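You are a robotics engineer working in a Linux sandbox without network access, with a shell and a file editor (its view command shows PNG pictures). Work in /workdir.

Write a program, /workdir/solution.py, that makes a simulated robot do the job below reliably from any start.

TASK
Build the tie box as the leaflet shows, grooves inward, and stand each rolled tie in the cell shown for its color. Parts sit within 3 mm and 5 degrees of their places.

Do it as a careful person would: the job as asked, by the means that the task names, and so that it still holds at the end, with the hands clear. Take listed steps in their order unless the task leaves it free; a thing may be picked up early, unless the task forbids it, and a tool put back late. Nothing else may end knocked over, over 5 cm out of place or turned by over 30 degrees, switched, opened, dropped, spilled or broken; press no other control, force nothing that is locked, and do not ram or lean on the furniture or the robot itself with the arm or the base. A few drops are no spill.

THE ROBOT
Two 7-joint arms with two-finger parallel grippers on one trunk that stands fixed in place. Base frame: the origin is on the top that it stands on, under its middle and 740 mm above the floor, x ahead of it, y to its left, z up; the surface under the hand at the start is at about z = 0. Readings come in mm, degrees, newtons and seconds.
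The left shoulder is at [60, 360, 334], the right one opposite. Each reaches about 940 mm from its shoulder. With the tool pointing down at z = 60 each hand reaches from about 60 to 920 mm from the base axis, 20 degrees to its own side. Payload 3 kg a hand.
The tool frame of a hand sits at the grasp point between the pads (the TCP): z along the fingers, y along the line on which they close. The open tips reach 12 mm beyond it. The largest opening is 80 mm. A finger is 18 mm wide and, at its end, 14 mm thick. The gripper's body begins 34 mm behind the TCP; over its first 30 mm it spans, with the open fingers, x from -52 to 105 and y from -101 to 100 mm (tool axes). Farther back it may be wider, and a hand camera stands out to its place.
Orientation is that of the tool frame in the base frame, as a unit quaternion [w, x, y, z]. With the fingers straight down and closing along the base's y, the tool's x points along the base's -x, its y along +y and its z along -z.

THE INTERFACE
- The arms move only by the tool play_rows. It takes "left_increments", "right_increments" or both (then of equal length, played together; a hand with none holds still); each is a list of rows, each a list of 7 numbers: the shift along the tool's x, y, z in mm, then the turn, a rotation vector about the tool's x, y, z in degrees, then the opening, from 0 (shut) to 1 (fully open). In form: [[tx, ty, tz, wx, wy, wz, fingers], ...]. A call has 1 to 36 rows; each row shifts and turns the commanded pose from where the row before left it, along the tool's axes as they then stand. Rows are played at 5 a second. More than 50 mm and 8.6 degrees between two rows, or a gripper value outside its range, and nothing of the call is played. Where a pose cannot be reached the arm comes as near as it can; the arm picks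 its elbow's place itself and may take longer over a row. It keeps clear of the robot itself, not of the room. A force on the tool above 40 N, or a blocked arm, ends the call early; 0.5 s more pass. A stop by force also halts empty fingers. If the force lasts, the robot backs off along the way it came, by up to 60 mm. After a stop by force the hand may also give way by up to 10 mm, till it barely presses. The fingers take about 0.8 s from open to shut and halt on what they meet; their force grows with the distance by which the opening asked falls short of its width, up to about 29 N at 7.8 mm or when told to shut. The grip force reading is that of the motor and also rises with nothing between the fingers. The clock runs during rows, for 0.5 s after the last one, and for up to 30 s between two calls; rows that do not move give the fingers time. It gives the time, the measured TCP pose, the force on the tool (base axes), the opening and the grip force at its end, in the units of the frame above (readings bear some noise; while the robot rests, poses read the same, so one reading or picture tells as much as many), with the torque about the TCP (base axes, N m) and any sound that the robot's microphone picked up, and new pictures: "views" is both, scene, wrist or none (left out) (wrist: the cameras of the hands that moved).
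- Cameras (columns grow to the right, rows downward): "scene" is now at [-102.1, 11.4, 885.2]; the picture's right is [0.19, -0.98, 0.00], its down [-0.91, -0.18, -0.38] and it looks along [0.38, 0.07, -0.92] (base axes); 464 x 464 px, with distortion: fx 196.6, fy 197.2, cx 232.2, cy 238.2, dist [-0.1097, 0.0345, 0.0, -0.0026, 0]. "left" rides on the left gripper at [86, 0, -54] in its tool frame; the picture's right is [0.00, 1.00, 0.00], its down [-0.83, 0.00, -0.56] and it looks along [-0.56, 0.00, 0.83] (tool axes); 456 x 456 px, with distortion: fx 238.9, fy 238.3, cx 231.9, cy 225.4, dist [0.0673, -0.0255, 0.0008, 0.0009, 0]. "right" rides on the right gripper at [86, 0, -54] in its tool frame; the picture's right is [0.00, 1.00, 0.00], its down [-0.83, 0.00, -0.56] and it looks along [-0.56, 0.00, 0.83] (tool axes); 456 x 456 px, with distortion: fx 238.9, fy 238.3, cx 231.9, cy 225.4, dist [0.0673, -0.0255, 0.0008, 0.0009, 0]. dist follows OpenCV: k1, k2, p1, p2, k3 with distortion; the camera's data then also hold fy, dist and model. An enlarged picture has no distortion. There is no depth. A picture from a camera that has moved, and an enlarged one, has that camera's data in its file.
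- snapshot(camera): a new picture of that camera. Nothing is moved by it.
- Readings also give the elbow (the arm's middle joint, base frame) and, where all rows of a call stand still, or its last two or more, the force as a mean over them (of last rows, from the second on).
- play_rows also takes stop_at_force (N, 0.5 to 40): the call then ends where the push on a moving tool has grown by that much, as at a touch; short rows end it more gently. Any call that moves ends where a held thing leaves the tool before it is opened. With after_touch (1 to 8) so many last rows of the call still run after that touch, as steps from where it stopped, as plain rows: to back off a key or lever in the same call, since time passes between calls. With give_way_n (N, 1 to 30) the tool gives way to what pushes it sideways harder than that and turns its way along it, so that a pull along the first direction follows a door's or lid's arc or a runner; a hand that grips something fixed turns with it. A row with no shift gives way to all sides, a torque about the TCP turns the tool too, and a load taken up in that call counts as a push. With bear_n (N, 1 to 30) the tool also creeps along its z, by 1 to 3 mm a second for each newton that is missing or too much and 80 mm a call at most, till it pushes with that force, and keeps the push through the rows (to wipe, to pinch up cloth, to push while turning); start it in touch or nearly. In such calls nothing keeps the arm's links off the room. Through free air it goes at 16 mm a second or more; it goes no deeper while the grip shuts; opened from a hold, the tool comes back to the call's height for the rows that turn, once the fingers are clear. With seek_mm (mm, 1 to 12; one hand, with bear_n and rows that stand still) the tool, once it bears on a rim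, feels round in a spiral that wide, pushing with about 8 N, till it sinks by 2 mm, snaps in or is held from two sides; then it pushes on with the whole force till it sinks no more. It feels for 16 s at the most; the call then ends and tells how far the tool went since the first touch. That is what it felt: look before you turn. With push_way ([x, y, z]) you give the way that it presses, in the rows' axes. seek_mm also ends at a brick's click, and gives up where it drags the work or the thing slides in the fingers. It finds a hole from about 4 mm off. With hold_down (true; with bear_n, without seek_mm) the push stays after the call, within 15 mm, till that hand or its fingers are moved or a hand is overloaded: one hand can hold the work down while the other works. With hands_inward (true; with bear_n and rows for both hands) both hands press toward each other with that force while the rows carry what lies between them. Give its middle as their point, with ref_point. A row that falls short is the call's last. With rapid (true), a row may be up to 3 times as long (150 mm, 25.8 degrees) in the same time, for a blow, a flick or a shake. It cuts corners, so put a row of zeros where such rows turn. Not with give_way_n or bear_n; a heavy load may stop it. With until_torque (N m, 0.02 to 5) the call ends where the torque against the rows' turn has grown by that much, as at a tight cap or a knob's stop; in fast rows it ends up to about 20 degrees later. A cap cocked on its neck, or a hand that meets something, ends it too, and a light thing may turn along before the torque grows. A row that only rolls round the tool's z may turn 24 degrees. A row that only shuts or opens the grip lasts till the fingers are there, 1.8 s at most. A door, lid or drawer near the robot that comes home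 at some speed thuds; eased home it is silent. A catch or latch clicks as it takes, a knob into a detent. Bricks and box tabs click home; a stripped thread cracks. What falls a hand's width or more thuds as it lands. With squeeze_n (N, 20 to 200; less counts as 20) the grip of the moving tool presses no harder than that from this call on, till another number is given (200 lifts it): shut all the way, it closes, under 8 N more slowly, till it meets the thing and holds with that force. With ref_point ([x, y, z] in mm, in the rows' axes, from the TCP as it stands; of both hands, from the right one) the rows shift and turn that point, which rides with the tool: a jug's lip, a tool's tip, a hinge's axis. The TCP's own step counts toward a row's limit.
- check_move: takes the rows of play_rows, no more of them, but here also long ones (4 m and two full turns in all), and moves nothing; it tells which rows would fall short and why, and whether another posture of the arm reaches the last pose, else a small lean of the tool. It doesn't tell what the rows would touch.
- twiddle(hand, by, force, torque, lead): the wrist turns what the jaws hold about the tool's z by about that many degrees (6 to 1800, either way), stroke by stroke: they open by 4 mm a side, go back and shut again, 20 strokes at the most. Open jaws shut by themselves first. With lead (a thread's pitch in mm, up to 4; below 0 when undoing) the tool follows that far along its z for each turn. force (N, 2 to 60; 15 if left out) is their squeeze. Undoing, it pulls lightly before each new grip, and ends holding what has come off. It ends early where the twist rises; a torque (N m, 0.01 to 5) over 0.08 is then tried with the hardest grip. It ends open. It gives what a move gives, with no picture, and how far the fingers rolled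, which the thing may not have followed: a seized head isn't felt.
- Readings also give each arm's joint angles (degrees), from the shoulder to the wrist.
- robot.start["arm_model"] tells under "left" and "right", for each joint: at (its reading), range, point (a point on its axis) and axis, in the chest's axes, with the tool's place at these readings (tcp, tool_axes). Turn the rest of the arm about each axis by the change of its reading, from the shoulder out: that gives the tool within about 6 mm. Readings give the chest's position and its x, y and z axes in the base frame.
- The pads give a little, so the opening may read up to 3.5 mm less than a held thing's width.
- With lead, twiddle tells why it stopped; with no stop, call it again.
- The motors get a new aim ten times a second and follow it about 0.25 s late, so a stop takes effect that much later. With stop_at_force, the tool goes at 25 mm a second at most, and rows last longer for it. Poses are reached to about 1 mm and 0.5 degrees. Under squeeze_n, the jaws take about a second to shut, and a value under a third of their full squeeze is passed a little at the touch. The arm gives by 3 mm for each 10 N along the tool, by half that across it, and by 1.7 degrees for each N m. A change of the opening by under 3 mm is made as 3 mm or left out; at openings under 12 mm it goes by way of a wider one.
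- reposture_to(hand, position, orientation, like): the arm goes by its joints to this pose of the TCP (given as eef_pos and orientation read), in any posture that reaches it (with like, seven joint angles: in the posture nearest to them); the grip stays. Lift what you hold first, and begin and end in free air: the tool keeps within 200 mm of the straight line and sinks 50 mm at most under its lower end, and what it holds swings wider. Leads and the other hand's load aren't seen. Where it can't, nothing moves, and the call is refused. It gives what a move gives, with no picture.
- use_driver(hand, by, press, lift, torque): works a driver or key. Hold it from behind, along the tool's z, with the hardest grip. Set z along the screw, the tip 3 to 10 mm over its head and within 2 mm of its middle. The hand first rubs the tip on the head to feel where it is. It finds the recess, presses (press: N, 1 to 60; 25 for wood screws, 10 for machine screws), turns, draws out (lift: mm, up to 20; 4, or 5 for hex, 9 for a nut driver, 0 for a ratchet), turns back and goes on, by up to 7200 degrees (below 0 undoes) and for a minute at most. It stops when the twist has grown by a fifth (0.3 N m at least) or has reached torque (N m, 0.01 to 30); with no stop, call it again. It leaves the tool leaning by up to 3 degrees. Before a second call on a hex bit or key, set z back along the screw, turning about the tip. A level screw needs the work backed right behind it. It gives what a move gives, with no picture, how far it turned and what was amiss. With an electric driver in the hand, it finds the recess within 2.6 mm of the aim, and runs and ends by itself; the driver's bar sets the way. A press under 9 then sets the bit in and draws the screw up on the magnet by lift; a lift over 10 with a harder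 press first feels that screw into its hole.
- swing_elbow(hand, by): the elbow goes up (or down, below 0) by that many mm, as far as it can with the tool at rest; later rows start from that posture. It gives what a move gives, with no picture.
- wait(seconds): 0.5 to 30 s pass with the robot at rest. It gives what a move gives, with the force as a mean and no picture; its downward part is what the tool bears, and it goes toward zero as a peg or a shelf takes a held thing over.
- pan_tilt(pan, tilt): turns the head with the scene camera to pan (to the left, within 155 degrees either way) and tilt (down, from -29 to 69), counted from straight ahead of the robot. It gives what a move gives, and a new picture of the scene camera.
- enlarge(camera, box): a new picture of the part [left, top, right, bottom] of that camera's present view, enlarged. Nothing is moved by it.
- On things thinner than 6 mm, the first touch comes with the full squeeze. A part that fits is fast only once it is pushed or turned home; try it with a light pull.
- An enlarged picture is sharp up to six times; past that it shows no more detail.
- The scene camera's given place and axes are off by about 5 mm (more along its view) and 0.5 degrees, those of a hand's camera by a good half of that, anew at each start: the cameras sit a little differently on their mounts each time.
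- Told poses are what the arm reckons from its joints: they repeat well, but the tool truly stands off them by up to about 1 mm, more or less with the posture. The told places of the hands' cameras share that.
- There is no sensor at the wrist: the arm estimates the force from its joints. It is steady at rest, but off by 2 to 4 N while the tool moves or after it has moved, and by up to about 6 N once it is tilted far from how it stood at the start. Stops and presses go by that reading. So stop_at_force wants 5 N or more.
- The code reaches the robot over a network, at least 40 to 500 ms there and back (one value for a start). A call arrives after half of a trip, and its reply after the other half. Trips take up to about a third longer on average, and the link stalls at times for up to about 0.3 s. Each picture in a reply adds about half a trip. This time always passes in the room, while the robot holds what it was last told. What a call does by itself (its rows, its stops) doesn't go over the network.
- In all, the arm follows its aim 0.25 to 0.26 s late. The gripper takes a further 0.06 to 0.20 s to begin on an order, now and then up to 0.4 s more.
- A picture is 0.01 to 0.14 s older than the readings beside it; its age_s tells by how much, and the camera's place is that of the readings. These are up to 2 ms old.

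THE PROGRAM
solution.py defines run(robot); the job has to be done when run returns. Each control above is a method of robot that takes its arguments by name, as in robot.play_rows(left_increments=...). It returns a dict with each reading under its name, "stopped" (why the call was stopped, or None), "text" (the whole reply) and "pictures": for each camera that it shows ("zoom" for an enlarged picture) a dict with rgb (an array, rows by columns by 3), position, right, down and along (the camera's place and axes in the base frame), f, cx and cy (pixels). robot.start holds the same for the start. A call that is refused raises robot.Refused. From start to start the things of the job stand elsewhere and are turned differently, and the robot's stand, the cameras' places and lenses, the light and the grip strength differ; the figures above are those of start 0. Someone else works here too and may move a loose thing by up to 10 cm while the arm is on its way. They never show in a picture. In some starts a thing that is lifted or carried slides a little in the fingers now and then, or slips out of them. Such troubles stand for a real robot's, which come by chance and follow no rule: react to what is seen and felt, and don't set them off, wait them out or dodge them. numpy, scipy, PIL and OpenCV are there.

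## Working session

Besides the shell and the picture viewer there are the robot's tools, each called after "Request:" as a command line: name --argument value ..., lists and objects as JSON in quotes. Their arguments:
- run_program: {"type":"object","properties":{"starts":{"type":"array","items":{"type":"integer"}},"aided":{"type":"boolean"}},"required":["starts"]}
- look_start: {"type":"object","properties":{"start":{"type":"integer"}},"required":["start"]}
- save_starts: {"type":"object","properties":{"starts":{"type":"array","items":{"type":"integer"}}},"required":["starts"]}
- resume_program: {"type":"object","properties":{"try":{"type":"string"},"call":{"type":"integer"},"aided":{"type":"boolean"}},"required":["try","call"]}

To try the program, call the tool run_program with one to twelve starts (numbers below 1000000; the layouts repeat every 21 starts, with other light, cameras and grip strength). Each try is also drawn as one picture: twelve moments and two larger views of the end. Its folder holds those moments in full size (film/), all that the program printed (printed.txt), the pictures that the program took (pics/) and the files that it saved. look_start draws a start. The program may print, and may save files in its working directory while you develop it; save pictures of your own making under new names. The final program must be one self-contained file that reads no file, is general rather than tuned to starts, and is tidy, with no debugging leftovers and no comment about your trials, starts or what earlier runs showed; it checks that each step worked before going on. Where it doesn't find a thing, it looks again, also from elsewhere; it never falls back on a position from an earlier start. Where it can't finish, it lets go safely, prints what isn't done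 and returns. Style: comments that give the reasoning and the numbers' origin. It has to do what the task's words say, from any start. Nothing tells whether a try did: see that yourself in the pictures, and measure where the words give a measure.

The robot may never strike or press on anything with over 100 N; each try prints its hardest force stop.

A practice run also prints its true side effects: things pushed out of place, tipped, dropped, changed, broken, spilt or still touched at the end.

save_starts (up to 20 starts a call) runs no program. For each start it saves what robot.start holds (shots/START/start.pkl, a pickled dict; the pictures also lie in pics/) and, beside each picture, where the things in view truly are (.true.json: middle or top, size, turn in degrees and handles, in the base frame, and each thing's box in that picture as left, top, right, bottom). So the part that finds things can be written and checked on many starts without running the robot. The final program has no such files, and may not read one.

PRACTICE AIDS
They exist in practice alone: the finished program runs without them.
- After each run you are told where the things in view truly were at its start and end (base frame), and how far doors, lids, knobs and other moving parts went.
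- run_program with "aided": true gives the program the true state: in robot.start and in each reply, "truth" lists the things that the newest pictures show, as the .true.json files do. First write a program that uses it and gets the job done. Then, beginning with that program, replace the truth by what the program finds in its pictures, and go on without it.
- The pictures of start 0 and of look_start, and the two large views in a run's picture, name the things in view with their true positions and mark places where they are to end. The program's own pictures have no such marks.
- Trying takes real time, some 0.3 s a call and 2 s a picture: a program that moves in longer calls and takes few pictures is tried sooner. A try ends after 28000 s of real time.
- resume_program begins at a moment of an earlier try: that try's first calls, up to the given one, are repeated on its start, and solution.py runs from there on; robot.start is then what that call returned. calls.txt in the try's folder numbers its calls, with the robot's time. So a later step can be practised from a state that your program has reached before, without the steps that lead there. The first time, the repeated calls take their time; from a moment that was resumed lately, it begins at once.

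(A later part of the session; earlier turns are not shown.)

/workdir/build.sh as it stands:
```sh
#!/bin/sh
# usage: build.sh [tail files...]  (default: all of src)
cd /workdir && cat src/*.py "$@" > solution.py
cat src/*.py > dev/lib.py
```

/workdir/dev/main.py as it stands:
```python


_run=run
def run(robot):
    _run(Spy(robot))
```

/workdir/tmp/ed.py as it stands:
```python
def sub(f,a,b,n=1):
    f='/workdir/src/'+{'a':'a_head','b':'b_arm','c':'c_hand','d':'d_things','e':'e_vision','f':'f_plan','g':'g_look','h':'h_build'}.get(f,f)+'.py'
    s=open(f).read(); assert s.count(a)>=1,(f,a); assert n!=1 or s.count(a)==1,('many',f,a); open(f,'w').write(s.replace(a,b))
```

```bash
cd /workdir && cd tmp && python - <<'EOF'
from ed import sub
sub('i_job', 'tries again, ten times in all."""\n        for attempt in range(10):', 'tries again, fifteen times in all."""\n        for attempt in range(15):')
EOF
cd .. && ./build.sh dev/log.py dev/main.py; cut -c1-200 dev/drill.py; grep -E 'SNAP|=====|REFUSED' runs/041_start73/log.txt | cut -c1-70 | head -24
```

```text
def drill(job,names):
    """drops each of these parts on its way and stands it up again"""
    def restore():
        job.search_table()
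        astray=[t for t in job.spare() if t.fallen or job.base.solids[0].distance(np.r_[t.spot,9])<10]
        if astray: job.clear_away(astray[0])
        return bool(astray)
    def restore_all():
        for _ in range(8):
            snap(job,'drill')
            if not job.persist(restore,job.free_hands,job.follow_leads,job.inspect): return True
    for name in names:
        if not restore_all(): return log('GAVE UP')
        parts=[t for t in job.spare() if t.name==name or name=='tie' and t.shape.round]; RNG.shuffle(parts)
        for t in parts:
            m=job.plan(t,[t.pose])[0]
            if m.hand and job.take(t,m): break
        else: continue
        ways=job.ways_to_rest(m.hand,t.shape,m.grip,STANDING)
        ways.sort(key=lambda w:-norm((w[2]-m.hand.pose)[:2,3])+5*w[0])
        m.hand.fuse=RNG.uniform(.1,.8)*norm((ways[0][2]-m.hand.pose)[:2,3])
        try:
            job.travel(m.hand,ways[0][1]); m.hand.fuse=None; job.set_down(m.hand)
        except Trouble: job.free_hands()
    restore_all(); job.park()
def run(robot):
    seed(robot); job=Job(Spy(robot))
    try:
        job.prepare(); drill(job,NAMES[RNG.integers(len(NAMES))])
    except Exception as e:
        log(traceback.format_exc()); print('FAILED',repr(e))
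NAMES=[['corner post','short wall','tie','cross divider'],['long wall','tie','corner post','long divider'],['tie','cross divider','corner post','long wall']]
SNAP 48 advance
===== slide [108.5  73.    0. ] [ 32.43 -26.69   0.  ]
SNAP 77 advance
===== corner post left 1 lean 0 [ 0.  0. 51.] [108.5  73. ] [ 72.  21.
SNAP 91 free_hands
SNAP 105 advance
===== corner post left 1 lean 0 [ 0.  0. 51.] [108.5  73. ] [ 72.  20.
SNAP 131 advance
===== corner post right 2 lean 0 [ 0.  0. 51.] [-108.5   73. ] [  65. 
SNAP 162 advance
===== corner post right 19 lean 0 [ 0.  0. 51.] [108.5 -73. ] [ 80.  2
SNAP 176 free_hands
SNAP 201 advance
===== set aside corner post ('right', 56, array([-0.  , -4.64, 48.87])
SNAP 209 advance
===== set aside corner post ('right', 375, array([-4.64,  0.  , 11.13]
===== set down corner post right [ 445.98 -215.  ] 150.0 tilt 90
SNAP 234 advance
===== set aside corner post ('left', 40, array([-4.64,  0.  , 48.87]),
===== set down corner post left [ 560. -120.] 29.999999999999996 tilt 
SNAP 267 advance
===== corner post right 1 lean 0 [ 0.  0. 51.] [108.5 -73. ] [ 27.  22
SNAP 303 advance
===== corner post right 22 lean 0 [ 0.  0. 51.] [-108.5  -73. ] [ 42. 
```

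Request:
run_program --starts '[20,41]'

```text
start 20: the program ran to its end; ended at 1408 s after 768 calls; force stops 0; side effects: none; picture: runs/042_start20/film.png
truly, at the start (base frame, mm): tie box base middle [233.0, 252.0, 16.0], turned -88.0 degrees; corner post middle [60.0, 215.0, 30.0], turned -10.0 degrees; corner post middle [398.0, 258.0, 30.0], turned 86.0 degrees; corner post middle [414.0, 149.0, 30.0], turned 116.0 degrees; corner post middle [50.0, 137.0, 30.0], turned 52.0 degrees; long wall middle [182.0, 673.0, 33.0], turned -25.0 degrees; long wall middle [167.0, 640.0, 33.0], turned -25.0 degrees; long divider middle [151.0, 608.0, 31.0], turned -25.0 degrees; short wall middle [136.0, 575.0, 33.0], turned -25.0 degrees; short wall middle [120.0, 543.0, 33.0], turned -25.0 degrees; cross divider middle [105.0, 510.0, 31.0], turned -25.0 degrees; cross divider middle [90.0, 478.0, 31.0], turned -25.0 degrees; red silk tie middle [314.0, 7.0, 38.0], turned -71.0 degrees; blue silk tie middle [404.0, -127.0, 38.0], turned -30.0 degrees; yellow silk tie middle [64.0, -98.0, 38.0], turned 48.0 degrees; green silk tie middle [257.0, -172.0, 38.0], turned 40.0 degrees
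truly, at the end (base frame, mm): tie box base middle [287.0, 114.0, 16.0], turned -91.0 degrees; corner post middle [359.0, 4.0, 48.0], turned 89.0 degrees; corner post middle [361.0, 221.0, 48.0], turned 179.0 degrees; corner post middle [212.0, 6.0, 48.0], turned -1.0 degrees; corner post middle [215.0, 223.0, 48.0], turned -91.0 degrees; long wall middle [214.0, 114.0, 43.0], turned -91.0 degrees; long wall middle [360.0, 112.0, 43.0], turned 89.0 degrees; long divider middle [287.0, 113.0, 41.0], turned 89.0 degrees; short wall middle [288.0, 222.0, 43.0], turned 179.0 degrees; short wall middle [285.0, 5.0, 43.0], turned -1.0 degrees; cross divider middle [286.0, 78.0, 41.0], turned 179.0 degrees; cross divider middle [288.0, 149.0, 41.0], turned 179.0 degrees; red silk tie middle [252.0, 185.0, 56.0], turned -147.0 degrees; blue silk tie middle [251.0, 114.0, 56.0], turned -61.0 degrees; yellow silk tie middle [250.0, 43.0, 56.0], turned -58.0 degrees; green silk tie middle [322.0, 184.0, 56.0], turned 24.0 degrees
the right arm was stopped: stopped in row 3 (right hand): the held thing left the tool; the commanded pose is now the measured one; looking again
the right arm cannot go there: it falls short; looking again
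The box is built and each tie stands in its cell.

start 41: the program ran to its end; ended at 770 s after 333 calls; force stops 0; side effects: none; picture: runs/042_start41/film.png
truly, at the start (base frame, mm): tie box base middle [233.0, 252.0, 16.0], turned -88.0 degrees; corner post middle [60.0, 215.0, 30.0], turned -10.0 degrees; corner post middle [398.0, 258.0, 30.0], turned 86.0 degrees; corner post middle [414.0, 149.0, 30.0], turned 116.0 degrees; corner post middle [50.0, 137.0, 30.0], turned 52.0 degrees; long wall middle [182.0, 673.0, 33.0], turned -25.0 degrees; long wall middle [167.0, 640.0, 33.0], turned -25.0 degrees; long divider middle [151.0, 608.0, 31.0], turned -25.0 degrees; short wall middle [136.0, 575.0, 33.0], turned -25.0 degrees; short wall middle [120.0, 543.0, 33.0], turned -25.0 degrees; cross divider middle [105.0, 510.0, 31.0], turned -25.0 degrees; red silk tie middle [314.0, 7.0, 38.0], turned -71.0 degrees; blue silk tie middle [404.0, -127.0, 38.0], turned -30.0 degrees; yellow silk tie middle [64.0, -98.0, 38.0], turned 48.0 degrees; green silk tie middle [257.0, -172.0, 38.0], turned 40.0 degrees; purple silk tie middle [108.0, 1.0, 38.0], turned 124.0 degrees
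truly, at the end (base frame, mm): tie box base middle [292.0, 106.0, 16.0], turned -88.0 degrees; corner post middle [368.0, -1.0, 48.0], turned 91.0 degrees; corner post middle [222.0, -5.0, 48.0], turned 2.0 degrees; corner post middle [216.0, 212.0, 48.0], turned -88.0 degrees; corner post middle [362.0, 216.0, 48.0], turned -180.0 degrees; long wall middle [182.0, 673.0, 33.0], turned -25.0 degrees; long wall middle [167.0, 640.0, 33.0], turned -25.0 degrees; long divider middle [151.0, 608.0, 31.0], turned -25.0 degrees; short wall middle [136.0, 575.0, 33.0], turned -25.0 degrees; short wall middle [120.0, 543.0, 33.0], turned -25.0 degrees; cross divider middle [105.0, 510.0, 31.0], turned -25.0 degrees; red silk tie middle [399.0, -260.0, 38.0], turned -176.0 degrees; blue silk tie middle [404.0, -127.0, 38.0], turned -30.0 degrees; yellow silk tie middle [64.0, -98.0, 38.0], turned 48.0 degrees; green silk tie middle [257.0, -172.0, 38.0], turned 40.0 degrees; purple silk tie middle [114.0, 61.0, 38.0], turned 122.0 degrees
the right arm cannot go there: it falls short; looking again
cannot reach the long wall; looking again
cannot reach the long wall; looking again
cannot reach the long wall; looking again
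cannot reach the long wall; looking again
cannot reach the long wall; looking again
cannot reach the long wall; looking again
cannot reach the long wall; looking again
cannot reach the long wall; looking again
cannot reach the long wall; looking again
cannot reach the long wall; looking again
cannot reach the long wall; looking again
cannot reach the long wall; looking again
cannot reach the long wall; looking again
cannot reach the long wall; looking again
cannot reach the long wall; looking again
Giving up: a step keeps failing.  Not done: 2 x long wall, 2 x short wall, 1 x long divider, 2 x cross divider, 1 x green tie, 1 x purple tie, 1 x white tie, 1 x red tie, 1 x blue tie, 1 x yellow tie.
```

```bash
cd /workdir && ls runs | tail -8 && cat tmp/g.sh && tmp/g.sh 042_start41 | head -120
```

```text
039_start70
039_start71
039_start72
039_start73
041_start20
041_start73
042_start20
042_start41
#!/bin/sh
grep -E '=====|DROPPED|^FALLEN |MISSED|FLIPPED|handed|^down|shoved|Trouble:|REFUSED|short by|blocked|limit|SLID' /workdir/runs/$1/log.txt | sed 's/array//g; s/np.float64//g; s/  */ /g; s/\. / /g; s/=====/=/; s/<run_path>.//' | cut -c1-${2:-150}
= slide [108.5 73 0 ] [ 64.52 -146.41 0.02]
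= set aside red tie ('left', 0, ([ 0., 0., 66.]), ([ 0., 0., -1.]))
= set down red tie left [ 400 -260.] -149.99999999999997 tilt 0
down [ 0.07 -0.71 0.1 ] [ 0.1 0.1 -1 ]
= slide [108.5 73 0 ] [ 64.52 -146.41 0.02]
= corner post right 1 lean 0 [ 0 0 51.] [-108.5 -73 ] [ 53 30 2 112 -2 38 31.] [ 75 25 -0 118 0 37 -107.]
= corner post right 2 lean 0 [ 0 0 51.] [108.5 -73 ] [ 62 43 -1 89 1 48 -26.] [ 74 -1 -9 158 -0 23 64.]
= corner post right 26 lean 0 [ 0 0 51.] [-108.5 73 ] [ 17 48 71 133 -64 51 -98.] [ 62 33 1 104 -1 43 61.]
= corner post right 45 lean -10 [ 0 0 52.04] [108.5 73 ] [ 56 27 31 127 -37 24 37.] [ 48 11 0 138 12 39 -143.]
#214 t313 rows r 3 [ 60.1 215.8 100.1] F [0.7 0.4 1 ] T [0.11 0.07 0.13] w 38.1 right hand out of reach, approached as far as the arm can: row 1 (row 
Trouble: the right arm cannot go there: it falls short
= corner post right 119 lean 40 [ 0 0 54.86] [108.5 73 ] [ 72 25 14 123 -136 10 -44.] [ 37 23 4 119 24 72 25.]
= set aside long wall None
= shove long wall None
= shove long wall None
Trouble: cannot reach the long wall
= set aside long wall None
= shove long wall None
= shove long wall None
Trouble: cannot reach the long wall
= set aside long wall None
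= shove long wall None
= shove long wall None
Trouble: cannot reach the long wall
= set aside long wall None
= shove long wall None
= shove long wall None
Trouble: cannot reach the long wall
= set aside long wall None
= shove long wall None
= shove long wall None
Trouble: cannot reach the long wall
= set aside long wall None
= shove long wall None
= shove long wall None
Trouble: cannot reach the long wall
= set aside long wall None
= shove long wall None
= shove long wall None
Trouble: cannot reach the long wall
= set aside long wall None
= shove long wall None
= shove long wall None
Trouble: cannot reach the long wall
= set aside long wall None
= shove long wall None
= shove long wall None
Trouble: cannot reach the long wall
= set aside long wall None
= shove long wall None
= shove long wall None
Trouble: cannot reach the long wall
= set aside long wall None
= shove long wall None
= shove long wall None
Trouble: cannot reach the long wall
= set aside long wall None
= shove long wall None
= shove long wall None
Trouble: cannot reach the long wall
= set aside long wall None
= shove long wall None
= shove long wall None
Trouble: cannot reach the long wall
= set aside long wall None
= shove long wall None
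= shove long wall None
Trouble: cannot reach the long wall
= set aside long wall None
= shove long wall None
= shove long wall None
Trouble: cannot reach the long wall
Trouble: a step keeps failing
```

```bash
cd /workdir && wc -l src/* && cat src/i_job.py
```

```text
   131 src/a_head.py
   354 src/b_arm.py
   206 src/c_hand.py
   177 src/d_things.py
   382 src/e_vision.py
   190 src/f_plan.py
   369 src/g_look.py
   370 src/h_build.py
   474 src/i_job.py
  2653 total


# ---------------------------------------------------------------------------------------------- making room

STANDING = [np.eye(3)]


def lying(shape):
    """The quarter turns that lay a part on its side."""
    return [rot(axis, angle) for axis in ((0,) if shape.long else (0, 1)) for angle in (90, -90)]


class Mover(Builder):
    """Moves things on the table: out of the hands' way, or back on their feet."""

    def free_poses(self, hand, shape, turns):
        """Poses on the bare table after one of these turns, at six spots with room that the hand reaches well, and the other one too."""
        spots, yaws = lattice(range(200, 600, 20), range(-560, 561, 20), [15]), np.arange(0, 360, 30)
        points = spots[:, None, None] + rot(2, yaws)[:, None, :, 0] * np.linspace(-1, 1, 7)[:, None] * shape.half[0] * shape.long
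        bare = CELL * cv2.distanceTransform(self.bare.astype(np.uint8), cv2.DIST_L2, 3)
        room = np.min([solid.distance(points) for solid in self.solids()] + [look_up(bare, points)], 0).min(-1)
        own, other = (norm(spots[:, :2] - h.arm.shoulder[:2]) for h in (hand, self.other(hand)))
        merit = np.minimum(room.max(1), 95) - .1 * np.abs(own - 470) - .05 * other - np.maximum(own - 760, 0)
        merit -= 150 * sum(norm(spots[:, :2] - spot) < 165 for spot in self.kept_free)
        merit[(room.max(1) < 45) | (norm(spots[:, :2]) < 230) | (np.minimum(own, other) < 270)] = -np.inf
        poses = []
        for _ in range(6):
            best = merit.argmax()
            poses += [upright(*spots[best, :2], 0, yaw) @ shape.resting(R)
                      for yaw in yaws[(room[best] >= 45) & np.isfinite(merit[best])] for R in turns]
            merit[norm(spots - spots[best]) < 70] = -np.inf
        return poses

    def ways_to_rest(self, hand, shape, grip, poses, but=()):
        """Yields how the hand can leave a part at these poses: (cost, posture, tool pose above, the part's pose)."""
        space = self.space(hand, span(shape, grip) + LET_GO, but)
        for pose in poses:
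            way = space.way_down(raised(pose, 3) @ grip, 60)
            if way[1] is not None:
                yield *way, pose

    def set_down(self, hand, goal=None):
        """Stands the held part on the table, so that it can be carried on to `goal` well, or lays it where it can be stood up."""
        def cost_of_going_on(pose):
            there = Thing(thing.name, shape, pose)
            return self.plan_lift(there).cost if there.fallen else 0 if goal is None else self.plan(there, [goal])[0].cost

        thing, shape, grip = hand.held, hand.held.shape, inv(hand.gripped)
        for turns in STANDING, lying(shape):
            ways = sorted(self.ways_to_rest(hand, shape, grip, self.free_poses(hand, shape, turns)), key=lambda way: way[0])
            if ways:
                break
        else:
            raise Trouble(f'no room to put the {thing.name} down')
        _, posture, above, pose = min(ways[:24:2], key=lambda way: way[0] + min(cost_of_going_on(way[3]), 1e3))
        log('===== set down', thing.name, hand.name, pose[:2, 3], yaw_of(pose), 'tilt %.0f' % tilt_of(pose))  #D
        self.travel(hand, posture)
        lift = (above - pose @ grip)[:3, 3]
        if not shape.round:
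            self.find_load(hand, self.shoot(hand), 6) or self.find_load(hand, self.shoot(hand), 15)
        grasp = pose @ inv(hand.in_hand)
        hand.move(raised(grasp, 14), stop_at_force=12)
        hand.move(raised(grasp, -6), step=2, stop_at_force=8)
        log('down', (hand.pose @ hand.in_hand - pose)[:3, 3], hand.force)  #D
        self.let_go(hand, frame((hand.pose - grasp)[:3, 3] * (1, 1, 0)) @ pose, lift)
        self.confirm(hand, thing)

    def plan_handover(self, giver):
        """How the other hand can take a board by its faces from one that holds it by its edges.

        Both lean toward each other.  Returns the giver's posture, the taker's grip, and its posture and pose before it closes in.
        """
        taker, shape, held = self.other(giver), giver.held.shape, inv(giver.gripped)
        along = held[0, 3] - np.copysign(HANDS_APART, held[0, 3])
        grips = turned(frame((along, 0, shape.height - 10), FINGERS_DOWN), (0, 180))
        space, options = self.space(giver, giver.width, load=load_spheres(shape, giver.gripped)), []
        for x, z, yaw, roll in itertools.product((350, 450, 550), (180, 270), range(0, 360, 30), (30, 45, 60)):
            pose = frame((x, 0, z), rot(2, yaw) @ rot(0, -roll * np.sign(held[1, 2])))
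            if space.hand_gap(pose @ held) > 30:
                options += [(cost + z / 10 + abs(roll - 45) / 2, q, pose) for cost, q in space.best_postures(pose @ held, 1)]
        best = np.inf, None
        for cost, q, pose in sorted(options, key=lambda option: option[0]):
            for grip in grips * int(cost + 30 < best[0]):
                more, *way = self.space(taker, HANDOVER_OPENING, other=giver.spheres(q)).way_down(pose @ grip, 40)
                best = min(best, (cost + more, q, grip, *way), key=lambda option: option[0])
        if best[1] is None:
            raise Trouble(f'cannot hand the {giver.held.name} over')
        log('===== hand over', giver.name, round(best[0]), best[1], best[3], best[4][:3, 3])  #D
        return best[1:]

    def hand_over(self, giver):
        """Passes a board that is held by its edges, and so cannot be stood up, to the other hand."""
        taker, thing, shape = self.other(giver), giver.held, giver.held.shape
        q, grip, posture, _ = self.plan_handover(giver)
        self.travel(giver, q)
        self.find_load(giver, self.shoot(giver), 6)
        taker.grip(HANDOVER_OPENING)
        self.go(taker, posture)
        pictures, pose = [self.shoot(hand) for hand in self.hands], giver.pose @ giver.in_hand
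        pose, share, _ = fit(pictures, shape, pose, (2, 2, 2, 1, 1, 3), [])
        log('  handed %.2f %d' % (share, _), difference(giver.pose @ giver.in_hand, pose))  #D
        if share < .5 or not self.close_on(taker, pose @ grip @ frame((0, 0, -50)), pose @ grip, shape.thickness):
            raise Trouble(f'the {taker.name} hand does not get hold of the {thing.name}')
        giver.held = None
        taker.hold(thing, between_pads(shape, inv(taker.pose) @ pose), shape.thickness)
        giver.grip(giver.span + 14)
        giver.move(giver.aim @ frame((0, 0, -45)))
        return taker

    def plan_lift(self, thing, but=()):
        """The best way to take a part in order to stand it on the table, or else to lay it there."""
        shape, best = thing.shape, Move()
        space_for = functools.cache(lambda hand, width: self.space(hand, width, [thing, *but]))
        standing = functools.cache(lambda hand: self.free_poses(hand, shape, STANDING))
        for (cost, grip), hand in itertools.product(sorted(grips(shape) + rescue_grips(shape), key=lambda grip: grip[0]), self.hands):
            if cost + 5 < best.cost and not (thing in self.racked() and abs(grip[2, 1]) > .1):    # a slot lets no board swing
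                more, *way, source = best_way(space_for(hand, round(opening(shape, grip))), shape, thing.pose, grip, best.cost - cost)
                if cost + more < best.cost and not by_edges(shape, grip):
                    more += 0 if any(self.ways_to_rest(hand, shape, grip, standing(hand), [thing])) else 150
                if cost + more < best.cost:
                    best = Move(cost + more, hand, grip, source, pick=way)
        return best

    @staticmethod
    def pushes(thing):
        """Yields the ways to move a part with the shut fingers: (direction, whether from on top, [(cost, tool pose)]).

        They push from behind along one of its own axes.  What lies flat they can also press on and draw along,
        since the pads hold better than the table does.
        """
        shape, middle = thing.shape, thing.pose @ thing.shape.middle
        turns = [(abs(lean), rot(2, yaw) @ FINGERS_DOWN @ rot(1, lean)) for yaw in range(0, 360, 90) for lean in (0, -15, 15, 30, 60)]
        for axis, sign in itertools.product(np.flatnonzero(np.abs(middle[2, :3]) < .6), (1, -1)):
            back = middle[:3, 3] - sign * shape.half[axis] * middle[:3, axis]
            ahead = upright(*back[:2], 0, np.degrees(np.arctan2(*sign * middle[1::-1, axis])))
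            # The shut fingers reach 10 mm along the tool's x and 15 mm or more along its y; they come down 6 mm behind the part.
            yield ahead[:3, 0], False, [
                (lean + up / 2 + wide / 2, ahead @ frame((-6 - wide, 0, max(back[2] - 12 + up, 1.7) + 12 + min(lean, 30) / 12), R))
                for lean, R in turns for up in (0, 8) for wide in (10, 15, 25)]
        if thing.fallen and not shape.round:
            top = raised(level(middle, middle[2, 3]), np.min(shape.half / (np.abs(middle[2, :3]) + 1e-9)))
            starts = [(lean, same @ frame((0, 0, 12 + min(lean, 30) / 12), R)) for lean, R in turns for same in turned(top, (0, 45))]
            for same in turned(top, range(0, 360, 30)):
                yield same[:3, 0], True, starts

    def plan_shove(self, thing, but=(), anyhow=False):
        """How to push a part to where a hand can take it, or else `anyhow` toward the open.

        Returns the hand, the tool pose to start from, the way down to it, the shift, and whether it is done from on top; or None.
        """
        shape, space = thing.shape, self.space(self.hands[0], 0, [thing, *but])
        inner = lattice(*[np.linspace(2 - half, half - 2, int(half / 4) + 2) for half in shape.half])
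        inner = inner[shape.hull[0].distance(apply(shape.middle, inner)) < -1.9]

        def depth(pose):    # of the part in other things
            return -space.gap(apply(pose @ shape.middle, inner), np.zeros(len(inner)), space.things + space.body + space.arm.foot())

        def room(shift):    # at the height of the gripper's body, which reaches 101 mm to each side
            solids = self.solids(thing, *but) + space.body + space.arm.foot()
            return min(130, *(solid.distance(np.r_[thing.spot + shift[:2], 50]) for solid in solids))

        options = []
        for way, on_top, starts in self.pushes(thing):
            for distance in range(10, 231, 10):
                shift = way * distance
                starts = list(itertools.compress(starts, space.hand_gap(frame(shift) @ [start for _, start in starts]) > 1))
                if not starts or depth(frame(shift) @ thing.pose) > max(depth(thing.pose), 0) + 1:
                    break
                if distance in (30, 60, 100, 150, 230):
                    options.append((distance / 5 - room(shift), starts, shift, on_top))
        for _, starts, shift, on_top in sorted(options, key=lambda option: option[0])[:16]:
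            pose = frame(shift) @ thing.pose
            flat = at_rest(shape, pose, np.inf)
            there = Thing(thing.name, shape, flat if depth(flat) < 0 else pose)
            hand, start, way = self.approach(starts, 0, [thing, *but] if on_top else but, onward=stages(frame(), frame(shift)))
            if hand and (anyhow or self.plan_lift(there, [thing, *but]).hand):
                return hand, start, way, shift, on_top
        return None

    def shove(self, thing, anyhow=False):
        """Pushes a part that no hand can take to a better place; False if that is not possible either."""
        plan = self.plan_shove(thing, (), anyhow)
        log('===== shove', thing.name, plan and (plan[0].name, plan[1][:3, 3], plan[1][:3, 2], plan[3:]))  #D
        if not plan:
            return False
        hand, start, (posture, above), shift, on_top = plan
        hand.grip(0)
        self.travel(hand, posture)
        hand.move(above)
        hand.trim(.5)
        touched, before = not hand.move(raised(start, -2.5), stop_at_force=8), hand.pose
        if on_top:
            hand.bear_down(frame(shift) @ hand.aim)
        elif before[2, 3] < start[2, 3] + 3:    # a board is thin, so the tips stay just over the table that they have felt
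            hand.move(raised(hand.aim, 1.5 * touched))
            hand.move(frame(shift * (1 + 6 / norm(shift))) @ hand.aim, stop_at_force=12)
            hand.move(frame(-4 * shift / norm(shift)) @ hand.pose)
        log('  shoved', (hand.pose - before)[:3, 3], hand.force, bool(hand.stopped))  #D
        thing.pose = frame((hand.pose - before)[:3, 3] * (1, 1, 0)) @ thing.pose
        self.forget(thing)
        hand.move(frame((above - start)[:3, 3]) @ hand.pose)
        return True

    def set_aside(self, thing, goal=None):
        """Moves a part to a free spot; False if no hand can take it."""
        move = self.plan_lift(thing)
        log('===== set aside', thing.name, move.hand and (move.hand.name, round(move.cost), move.grip[:3, 3], move.grip[:3, 2]))  #D
        if move.hand and self.take(thing, move):
            self.set_down(self.hand_over(move.hand) if by_edges(thing.shape, move.grip) else move.hand, goal)
        return bool(move.hand)

    def make_room(self, things, spots, possible):
        """Sets aside one of the things near the spots, if `possible(some things)` says that it helps to be rid of them."""
        nearest = sorted(things, key=lambda thing: norm(thing.spot - np.array(spots)).min())[:5]
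        self.kept_free += spots
        for count in range(1, len(nearest) + 1):
            if possible(nearest[:count]) and any(self.set_aside(thing) for thing in nearest[:count][::-1]):
                return True
        return False

    def clear_away(self, part, goal=None):
        """Gets a part out to a free spot, or does what comes first for that."""
        others = [thing for thing in self.spare() if thing is not part]
        if not (self.set_aside(part, goal) or self.make_room(others, [part.spot], lambda but: self.plan_lift(part, but).hand)
                or self.shove(part) or self.make_room(others, [part.spot], lambda but: self.plan_shove(part, but))
                or self.shove(part, anyhow=True)):
            raise Trouble(f'cannot reach the {part.name}')

    def plan_slide(self):
        """The peg and the shift that draw the base away from the arms' feet, if a peg stands too near one for the hands.

        It is pulled nearly along the diagonal through that peg, so that it trails without turning.
        """
        def crowding(pose):    # about the cost of planning a post onto the worst peg, and the back wall in before the leaflet
            feet = np.array([hand.arm.shoulder[:2] for hand in self.hands] + [(0, 0)])
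            grippers = apply(pose, ring([(0, -PEG[1]), (0, PEG[1]), (PEG[0], 0), (-PEG[0], 0)], [110]))
            return (max(215 - norm(apply(pose, ring(PEGS, [0]))[:, None, :2] - feet).min(), 0) ** 2 / 30
                    + max(115 - self.leaflet.solids[0].distance(grippers).min(), 0) ** 2 / 5)

        fixed = [thing for thing in self.things if thing is not self.base and thing not in self.loose()]
        best = crowding(self.base.pose) - 10, None, None
        for peg, angle, distance in itertools.product(ring(PEGS, [0]), (0, -12, 12, -24, 24), (30, 42, 60, 80, 100, 130, 160)):
            shift = distance * rot(2, angle) @ self.base.pose[:3, :3] @ peg / norm(peg)
            cost = crowding(frame(shift) @ self.base.pose) + .2 * distance + .2 * abs(angle) + 30 * (distance > 45)
            if cost < best[0] and not self.in_the_way(shift, fixed):
                best = min(best, (cost + 15 * len(self.in_the_way(shift, self.loose())), peg, shift), key=lambda option: option[0])
        return best[1:]

    def in_the_way(self, shift, things):
        """Those of the things that the base would come near if it slid by the shift."""
        points = apply(self.base.pose, lattice(np.linspace(-127, 127, 27), np.linspace(-91, 91, 19), [10]))
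        points = np.vstack([points + share * shift for share in (.33, .67, 1)])
        return [thing for thing in things if min(solid.distance(points).min() for solid in thing.solids) < 9]

    def slide_base(self):
        """Draws the base out by a peg if the hands need more room, or clears its way; False if there is nothing to do."""
        def plan_pull(but=()):
            space, onward = self.space(self.hands[0], 20, [self.base, *but]), stages(frame(), frame(shift))
            grasps = [(lean, self.base.pose @ frame(peg + (0, 0, FLOOR + 15 + lean / 8), rot(2, yaw) @ FINGERS_DOWN @ rot(1, lean)))
                      for lean in (0, 15, 30) for yaw in range(0, 360, 90)]
            grasps = [(cost, grasp) for cost, grasp in grasps if space.hand_gap(onward[1:] @ grasp).min() > 3]
            return self.approach(grasps, 20, [self.base, *but], onward=onward)

        peg, shift = self.plan_slide()
        if peg is None:
            return False
        log('===== slide', peg, shift)  #D
        self.kept_free = list(apply(frame(shift) @ self.base.pose, ring(PEGS, [0]))[:, :2])
        if self.in_the_way(shift, self.loose()):
            return any(self.set_aside(thing) or self.shove(thing) for thing in self.in_the_way(shift, self.loose()))
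        hand, grasp, (posture, above) = plan_pull()
        if hand is None:
            return self.make_room(self.loose(), [(apply(self.base.pose, peg) + shift / 2)[:2]], lambda but: plan_pull(but)[0])
        hand.grip(20)
        self.travel(hand, posture)
        before = self.base.pose
        if not self.find_box(self.shoot(hand), 6):
            raise Trouble('lost sight of the base')
        grasp, above = (level(self.base.pose) @ inv(before) @ pose for pose in (grasp, above))
        if self.close_on(hand, above, grasp, 8):
            hand.move(frame(shift) @ grasp, stop_at_force=18)
            self.put_base(level(hand.pose @ inv(grasp) @ self.base.pose))
            hand.grip(20)
            hand.move(frame((above - grasp)[:3, 3]) @ hand.aim)
        self.inspect()
        return True

    def plan_rack_shift(self):
        """A pose of the rack in which the hands get at all its boards, if they do not now; else None.

        It stays within 42 mm and 22 degrees of where the rack stood, since the task allows 50 mm and 30 degrees.
        """
        def cost_of_taking(board, pose):    # and of putting it back
            there = Thing(board.name, board.shape, pose @ inv(self.rack.pose) @ board.pose)
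            return self.plan(there, [there.pose], [self.rack] + self.spare())[0].cost

        def allowed(pose):
            off, points = difference(self.rack_home, pose), apply(pose, RACK.edges[:, 0])
            solids = self.solids(self.rack, *self.racked()) + self.hands[0].arm.foot() + self.hands[1].arm.foot()
            return norm(off[:3]) < 42 and norm(off[3:]) < 22 and min(solid.distance(points).min() for solid in solids) > 9

        boards = [board for board in self.racked() if np.isinf(cost_of_taking(board, self.rack.pose))]
        # It moves square to the boards, since they would slide along their slots.
        poses = [self.rack.pose @ upright(0, 0, 0, turn / 2) @ upright(0, shift, 0, turn / 2)
                 for shift in range(-40, 41, 20) for turn in range(-20, 21, 10) if boards]
        cost, pose = min([(max(cost_of_taking(board, pose) for board in boards), pose) for pose in filter(allowed, poses)],
                         key=lambda option: option[0], default=(np.inf, None))
        return pose if cost < np.inf else None

    def shift_rack(self):
        """Draws and turns the rack a little by one of its boards if it stands too near an arm's foot; False if it does not."""
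        pose, boards = self.plan_rack_shift(), self.racked()
        if pose is None:
            return False
        width, onward = max(board.shape.thickness for board in boards) + 7, stages(self.rack.pose, pose)
        grasps = [(cost, board.pose @ grip) for board in boards for cost, grip in grips(board.shape)]
        hand, grasp, (posture, above) = self.approach(grasps, width, boards, onward=onward)
        log('===== shift rack', difference(self.rack.pose, pose), hand and (hand.name, grasp[:3, 3], posture))  #D
        if hand is None:
            return False
        hand.grip(width)
        self.travel(hand, posture)
        before = self.rack.pose
        if self.find_rack(self.shoot(hand), 4, 1):
            grasp, above = self.rack.pose @ inv(before) @ [grasp, above]
            handle = min(boards, key=lambda board: board.solids[0].distance(grasp[:3, 3]))
            if self.close_on(hand, above, grasp, handle.shape.thickness):
                hand.move(*onward @ grasp, step=6, stop_at_force=18)
                self.put_rack(level(hand.pose @ inv(grasp) @ self.rack.pose))
                hand.grip(width)
                hand.move(frame((above - grasp)[:3, 3]) @ hand.aim)
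        if not self.look_at_rack():
            self.search_rack()
        return True


# ---------------------------------------------------------------------------------------------- the job

class Job(Mover):
    """Works through the leaflet's steps, and tries again after a mishap."""

    def __init__(self, robot):
        super().__init__(robot)
        self.steps = list(STEPS)    # those for the ties are added once the leaflet is read
        self.goal = None            # where the part in hand is bound for
        self.mishaps = Trouble, robot.Refused, ValueError    # the last comes from a fit or a choice that has nothing to go by

    def open_steps(self):
        """The steps that are not done yet, each with its free places."""
        def free(name, place):
            return not any(thing.name == name and norm((thing.place - place)[:3, 3]) < 1 for thing in self.seated())

        steps = [(name, [place for place in places if free(name, place)]) for name, places in self.steps]
        return [(name, places) for name, places in steps if places]

    def adopt(self):
        """Counts a part as built in if it has dropped into a place of its own, and checks it there."""
        for thing, (name, places) in itertools.product(self.spare(), self.open_steps()):
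            for place in places * (thing.name == name):
                seat, rough = inv(self.base.pose) @ thing.pose, 4 if thing.shape.round else 1
                place = most_like(thing.shape, place, seat)
                off = difference(place, seat)
                if norm(off[:3]) < 2.5 * rough and norm(off[3:]) < 8 * rough:
                    thing.place, thing.seat = place, place @ frame((*off[:2], 0))
                    log('===== adopt', name, off)  #D
                    return self.inspect()

    def fill(self, parts, places):
        """Puts one of the parts into one of the places, or makes room for that."""
        moves = [self.plan(thing, [self.base.pose @ place for place in places]) for thing in parts]
        costs = np.minimum([[move.cost for move in row] for row in moves], 1e4)
        i, j = min(zip(*linear_sum_assignment(costs)), key=lambda pair: costs[pair])
        part, move, self.goal = parts[i], moves[i][j], self.base.pose @ places[j]
        if move.hand is None:
            others = [thing for thing in self.loose() if thing is not part]
            if not self.make_room(others, [part.spot, self.goal[:2, 3]], lambda but: self.plan(part, [self.goal], but)[0].hand):
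                self.clear_away(part, self.goal)    # to where another grip is possible
            return
        log('=====', part.name, move.hand.name, round(move.cost), 'lean %.0f' % np.degrees(np.arcsin(move.grip[2, 0])), move.grip[:3, 3], places[j][:2, 3], move.pick[0].round(), move.place[0].round())  #D
        if self.take(part, move):
            seen, self.kept_free = self.insert(move.hand, move, places[j]), []
            if not seen or part.shape.long or part.shape is POST and len(places) == 1:    # the next board goes by these measures
                self.inspect()

    def advance(self):
        """Does the next thing that the box needs; False if it needs nothing more."""
        self.search_table()
        self.adopt()
        astray = [thing for thing in self.spare() if thing.fallen or self.base.solids[0].distance(np.r_[thing.spot, 9]) < 10]
        if not astray and len(self.spare()) in (len(TIES), 0):    # the box stands, or it is full
            self.tidy()
        if self.missing() or not self.open_steps():
            return bool(self.missing())
        name, places = self.open_steps()[0]
        if astray and (astray[0].name != name or tilt_of(astray[0].pose) > (6 if astray[0].shape.round else 50)):
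            self.clear_away(astray[0], self.base.pose @ places[0] if astray[0].name == name else None)
        elif astray or not (self.shift_rack() if name in BOARDS else not self.seated() and self.slide_base()):
            self.fill(astray[:1] or [thing for thing in self.spare() if thing.name == name], places)
        return True

    def free_hands(self):
        """Brings the hands up and clear, and puts down what they hold."""
        for hand in self.hands:
            hand.settle()
            if hand.has_lost_its_part():
                log('DROPPED', hand.held.name, hand.pose[:3, 3])  #D
                self.leads.append((2, (hand.pose @ hand.in_hand @ hand.held.shape.middle)[:2, 3]))
                hand.held = None
        for hand in self.hands:
            hand.aim, lift = hand.pose, (165 if hand.held else 125) - hand.pose[2, 3]
            if not (hand.held or hand.opening):
                hand.grip(hand.width + LET_GO)
            # Straight up, else back along the fingers; if there is no room for either, a route will lead out.
            for pose in [raised(hand.pose, lift), hand.pose @ frame((0, 0, -min(lift, 60)))] * int(lift > 0):
                with contextlib.suppress(Trouble):
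                    hand.move(pose, stop_at_force=15)
                    break
        for hand in self.hands:
            if hand.held:
                self.set_down(hand, self.goal)

    def persist(self, step, *repairs):
        """Does a step; if it goes wrong, does the repairs and tries again, fifteen times in all."""
        for attempt in range(15):
            try:
                for repair in repairs * bool(attempt):
                    repair()
                return step()
            except self.mishaps as trouble:
                log('TROUBLE', traceback.format_exc(-2))  #D
                print(f'{trouble}; looking again')
        raise Trouble('a step keeps failing')

    def prepare(self):
        self.persist(self.withdraw, self.free_hands)
        self.persist(self.survey, self.free_hands)
        colours = self.persist(self.read_leaflet, self.free_hands)
        self.steps += [(colour + ' tie', [cell]) for colour, cell in zip(colours, CELLS)]

    def build(self):
        counts = []
        while self.persist(self.advance, self.free_hands, self.follow_leads, self.inspect):
            counts.append(len(self.seated()))
            if len(counts) - np.argmax(counts) > 25:
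                raise Trouble('no part has gone in for a long time')
        self.persist(self.park, self.free_hands)

    def stand_down(self):
        """Leaves the hands empty and clear.  A part that has no free spot is lowered where it is, not dropped."""
        self.deadline = np.inf
        try:
            self.free_hands()
        except self.mishaps:
            for hand in self.hands:
                if hand.held:
                    hand.move(raised(hand.pose, -hand.pose[2, 3]), stop_at_force=8)
                    self.let_go(hand, hand.pose @ hand.in_hand, (0, 0, 80))
        self.park()


def run(robot):
    job = Job(robot)
    try:
        job.prepare()
        job.build()
        print('The box is built and each tie stands in its cell.')
    except Exception as trouble:    # whatever it is, the hands must not be left holding or touching anything
        log(traceback.format_exc())  #D
        undone = [f'{len(places)} x {name}' for name, places in job.open_steps()] + ['the ties'] * (len(job.steps) == len(STEPS))
        print(f'Giving up: {trouble}.  Not done: {", ".join(undone) or "the last check"}.')
        try:
            job.stand_down()
        except job.mishaps as trouble:
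            print(f'The arms stay where they are: {trouble}.')
```

```bash
cd /workdir && cat dev/replay.py && grep -n 'SNAP' runs/042_start41/log.txt | head -30; ls runs/042_start41 | head -30; sed -n 1,60p runs/042_start41/log.txt | cut -c1-200
```

```text
import sys,glob,pickle,builtins; sys.path.insert(0,'/workdir/dev')
builtins.log=print
from util import *; from truth import *; from draw import *
SH={'corner post':POST,'base':BASE,'rack':RACK,'leaflet':LEAFLET,'spray can':CAN,**BOARDS,**{c+' tie':s for c,s in TIES.items()}}
class R: pass
class Run:
    def __init__(s,run):
        s.dir=f'/workdir/runs/{run}'; s.st={}; f=open(s.dir+'/states.pkl','rb')
        fs=sorted(glob.glob(s.dir+'/pics/*zoom.png'),key=lambda f:int(f.split('/')[-1].split('_')[0]))
        ds=[]
        while True:
            try: ds.append(pickle.load(f))
            except EOFError: break
        for fn,d in zip(fs[len(fs)-len(ds):] if len(fs)>=len(ds) else fs,ds):
            d['file']=fn; s.st[d['call']]=d
        s.start=start(0)
    @functools.cache
    def green(s,name):
        r=R(); r.start={'pictures':{name:load(glob.glob(s.dir+f'/pics/000_{name}.png')[0])}}; return Camera(r,name).green
    def at(s,call):
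        d=s.st[call]; r=R(); r.start=s.start; j=Job(r); p=Picture(load(d['file']),green=s.green(d['hand'] or 'scene')); p.pose=d['pose']; p.told=d['told']; p.spheres=d['spheres']
        p.screens=[(Solid(a,b,c),m) for a,b,c,m in d['screens']]
        for n,T,place,seat in d['things']:
            t=Thing(n,SH[n],T); t.place,t.seat=place,seat; j.things.append(t)
            if n in('base','rack','leaflet'): setattr(j,n,t)
        hand=None
        for h,(T,q,w,held,ih) in zip(j.hands,d['hands']):
            h.pose,h.q,h.width,h.in_hand=T,q,w,ih
            if held: h.held=Thing(held,SH[held],T@ih)
            if h.name==d['hand']: hand=h
        for h,g in zip(j.hands,d.get('gripped',[])): h.gripped=g
        return j,hand,p
def show(j,h,p,scale=2):
    ts=[j.base]+j.seated()
    if h and h.held: h.held.pose=h.pose@h.in_hand; ts.append(h.held)
    return draw(p,ts,scale)
import io,zlib
def snapshot(run,call=None):
    """the job as it was at a SNAP line (the last one by default)"""
    f=open(f'/workdir/runs/{run}/snaps.pkl','rb')
    while True:
        try: n,what,blob=pickle.load(f)
        except EOFError: break
        if n==call: break
    S={'post':POST,'base':BASE,'rack':RACK,'leaflet':LEAFLET,'can':CAN,**BOARDS,**TIES}
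    class U(pickle.Unpickler):
        def persistent_load(s,p): return None if p[0]=='robot' else S[p[1]] if p[0]=='shape' else globals()[p[1]] if p[0]=='class' else np.zeros(p[1],np.float32)
    j=Job.__new__(Job); j.__dict__.update(U(io.BytesIO(zlib.decompress(blob))).load()[0]); return j
def topview(j,extra=(),s=.55):
    im=np.full((int(900*s),int(1500*s),3),255,np.uint8); px=lambda p:np.c_[(800-p[:,1])*s,(760-p[:,0])*s].astype(np.int32)
    for solid,c in [(x,(0,0,0)) for x in j.solids()+j.room]+[(x,(200,0,0)) for x in MAST[:3]+j.hands[0].arm.foot()+j.hands[1].arm.foot()]+[(x,(0,0,255)) for x in extra]:
        if solid.radius: P=np.array([(*(np.sign(c_)*(solid.half[:2]-solid.radius)+c_*solid.radius),z*solid.half[2]) for c_ in circle(1,16) for z in(-1,1)])
        else: P=lattice(*[(-h,h) for h in solid.half])
        cv2.polylines(im,[cv2.convexHull(px(apply(solid.pose,P)))],True,c,1)
    return im
61:SNAP 69 advance
111:SNAP 102 advance
133:SNAP 122 advance
172:SNAP 147 advance
210:SNAP 172 advance
262:SNAP 205 advance
282:SNAP 214 free_hands
290:SNAP 220 advance
346:SNAP 256 advance
358:SNAP 256 free_hands
366:SNAP 261 advance
378:SNAP 261 free_hands
386:SNAP 266 advance
398:SNAP 266 free_hands
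406:SNAP 271 advance
418:SNAP 271 free_hands
426:SNAP 276 advance
438:SNAP 276 free_hands
446:SNAP 281 advance
458:SNAP 281 free_hands
466:SNAP 286 advance
478:SNAP 286 free_hands
486:SNAP 291 advance
498:SNAP 291 free_hands
506:SNAP 296 advance
518:SNAP 296 free_hands
526:SNAP 301 advance
538:SNAP 301 free_hands
546:SNAP 306 advance
558:SNAP 306 free_hands
calls.txt
film
film.png
log.txt
pics
printed.txt
snaps.pkl
solution.py
states.pkl
#1 t2 rows l 4 [ 68.1 779.7 390.2] F [-0.3 -0.1 -1.2] T [-0.15 -0.01 -0.15] w 80.0 left joints allow a turn about the tool's z of: [130.0, -240.0] 
#2 t3 rows r 4 [ 566.2 -360.   389.8] F [-0.8 -1.7 -1.9] T [ 0.23 -0.11  0.09] w 80.0 right joints allow a turn about the tool's z of: [120.0, -210.0] 
#3 t4 rep r [ 423. -392.  454.] [ -5. -36.  -0. 135.  -0.  80.   0.]  
#5 t8 rep l [329. 648. 424.] [-45. -30.  -2. 135.  -1.  74. -44.]  
#6 t10 rep l [423. 392. 454.] [ -5. -36.   0. 135.  -0.  80.   0.]  
#8 pic scene [241, 201, 457, 417]
#9 pic scene [166, 167, 348, 349]
#10 pic scene [96, 134, 266, 304]
#11 pic scene [0, 0, 464, 464]
table -116.0 704.0 -452.0 896.0
#12 t16 rep l [301. 218. 187.] [ 32. -20.  -2. 162.  -0.  60.   1.]  
#14 pic left [32, 0, 425, 393]
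#15 t19 rep l [356. 310. 147.] [ 24.   3. -26. 147.  22.  73.  13.] OFF 5.8 
#17 pic left [33, 0, 422, 389]
#18 t23 rep l [248. 124. 147.] [ 54.   3.   9. 147. -20.  73. -13.] OFF 9.6 
#20 pic left [83, 31, 389, 337]
#21 t26 rep l [286. 163. 171.] [ 38.  -8.  10. 153. -10.  66. -62.] OFF 3.4 
#23 pic left [97, 0, 425, 328]
CAL left [ 1.11 -0.34  0.6  -0.11 -0.03 -0.27] base [232.87 252.05  -0.14] -88.14 px 0.072 1919 own [0.15 0.16 0.23 0.03 0.04 0.02]
#24 t31 rep l [418. 416. 244.] [-10. -12.   5. 143.  -7.  71. -41.]  
#25 t34 rep l [268. 710. 330.] [-60. -16.   2. 134.  -4.  75. -20.]  
#26 t37 rep l [-88. 765. 426.] [-107.  -20.   -3.  125.   -1.   80.    1.] OFF 3.4 
#28 t42 rep r [294. 252. 187.] [60. 33.  5. 93. 18. 64. 56.]  
#30 pic right [51, 0, 407, 356]
#31 t45 rep r [326. 242. 171.] [ 56.  37.   4.  89.  29.  70. 100.]  
#33 pic right [98, 0, 455, 357]
#34 t48 rep r [229. 261. 152.] [ 77.  26.  -4. 115.  43.  30.  97.]  
#35 t51 rep r [195. 167. 171.] [ 98.  14. -11. 141.  58. -10.  93.]  
#37 pic right [46, 0, 369, 323]
#38 t54 rep r [234. 198. 167.] [ 82.  16.  -9. 130.  51.  21.  53.]  
#39 t56 rep r [277. 230. 167.] [ 70.  26.  -6. 109.  38.  51.  22.] OFF 4.4 
#40 t57 rep r [326. 262. 171.] [62. 46. -3. 74. 27. 83. -5.]  
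#42 pic right [0, 0, 368, 368]
CAL right [-0.97  2.34 -0.58  0.08  0.06 -0.07] base [232.76 252.27  -0.24] -88.15 px 0.161 1941 own [0.1  0.12 0.08 0.04 0.02 0.01]
CAL scene [-5.09  2.7   1.78 -0.35 -0.42 -0.1 ] base [232.76 252.27  -0.24] -88.15 px 0.191 183 own [0.01 0.01 0.   0.   0.   0.  ]
table -140.0 684.0 -440.0 896.0
#43 t66 rep r [528. -72. 379.] [ 30.   5.  -3. 105.  14.  82.  -3.]  
#44 t68 rep r [ 423. -392.  454.] [ -5. -36.  -0. 135.  -0.  80.   0.]  
#46 t72 rep l [214. 566. 282.] [-55. -36.   1. 158.   2.  80.   4.]  
#48 pic left [64, 0, 391, 327]
rack 0.1821155943293348 [  9.54 -10.46  -0.     0.    -0.    -3.16]
#49 t75 rep l [180. 623. 359.] [-66. -34.   1. 144.  -1.  90.  -5.]  
#51 pic left [0, 0, 456, 456]
table -140.0 684.0 -440.0 896.0
#52 t82 rep l [220. 411. 235.] [-12. -30.   3. 164.  -6.  91.  -8.]  
#54 pic left [68, 17, 381, 330]
rack 0.5952380952380952 [ 5.63  1.29 -0.   -0.    0.   -1.51]
#55 t87 rep l [207. 633. 315.] [-59. -25.  -0. 144.  -3.  86.  -3.]  
#56 t90 rep l [-88. 765. 426.] [-106.  -20.   -3.  125.   -1.   80.    1.] OFF 3.6 
#58 t93 rep r [ 353. -511.  308.] [-10. -16.  -1. 141. -28.  92. -32.]  
#60 pic right [0, 0, 456, 456]
table -140.0 684.0 -440.0 896.0
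#61 t99 rep r [ 423. -392.  454.] [ -5. -36.  -0. 135.   0.  80.   0.]  
#63 t102 rep l [207. 632. 314.] [-58. -25.  -1. 144.  -4.  86.  -3.]  
#64 t104 rep l [220. 411. 235.] [-12. -30.   3. 164.  -6.  91.  -8.]  
#66 pic left [69, 17, 382, 330]
rack 0.6068601583113457 [ 5.85  1.33  0.   -0.    0.   -1.52]
#67 t108 rep l [423. 392. 454.] [ -5. -36.  -0. 135.   0.  80.  -0.]  
#69 pic scene [233, 163, 310, 240]
leaflet 0.9922178988326849 0.9933759855454123 [3 4 5 0 1 2] [ 0.2   0.95 -0.4  -0.28  0.04 -1.18]
```

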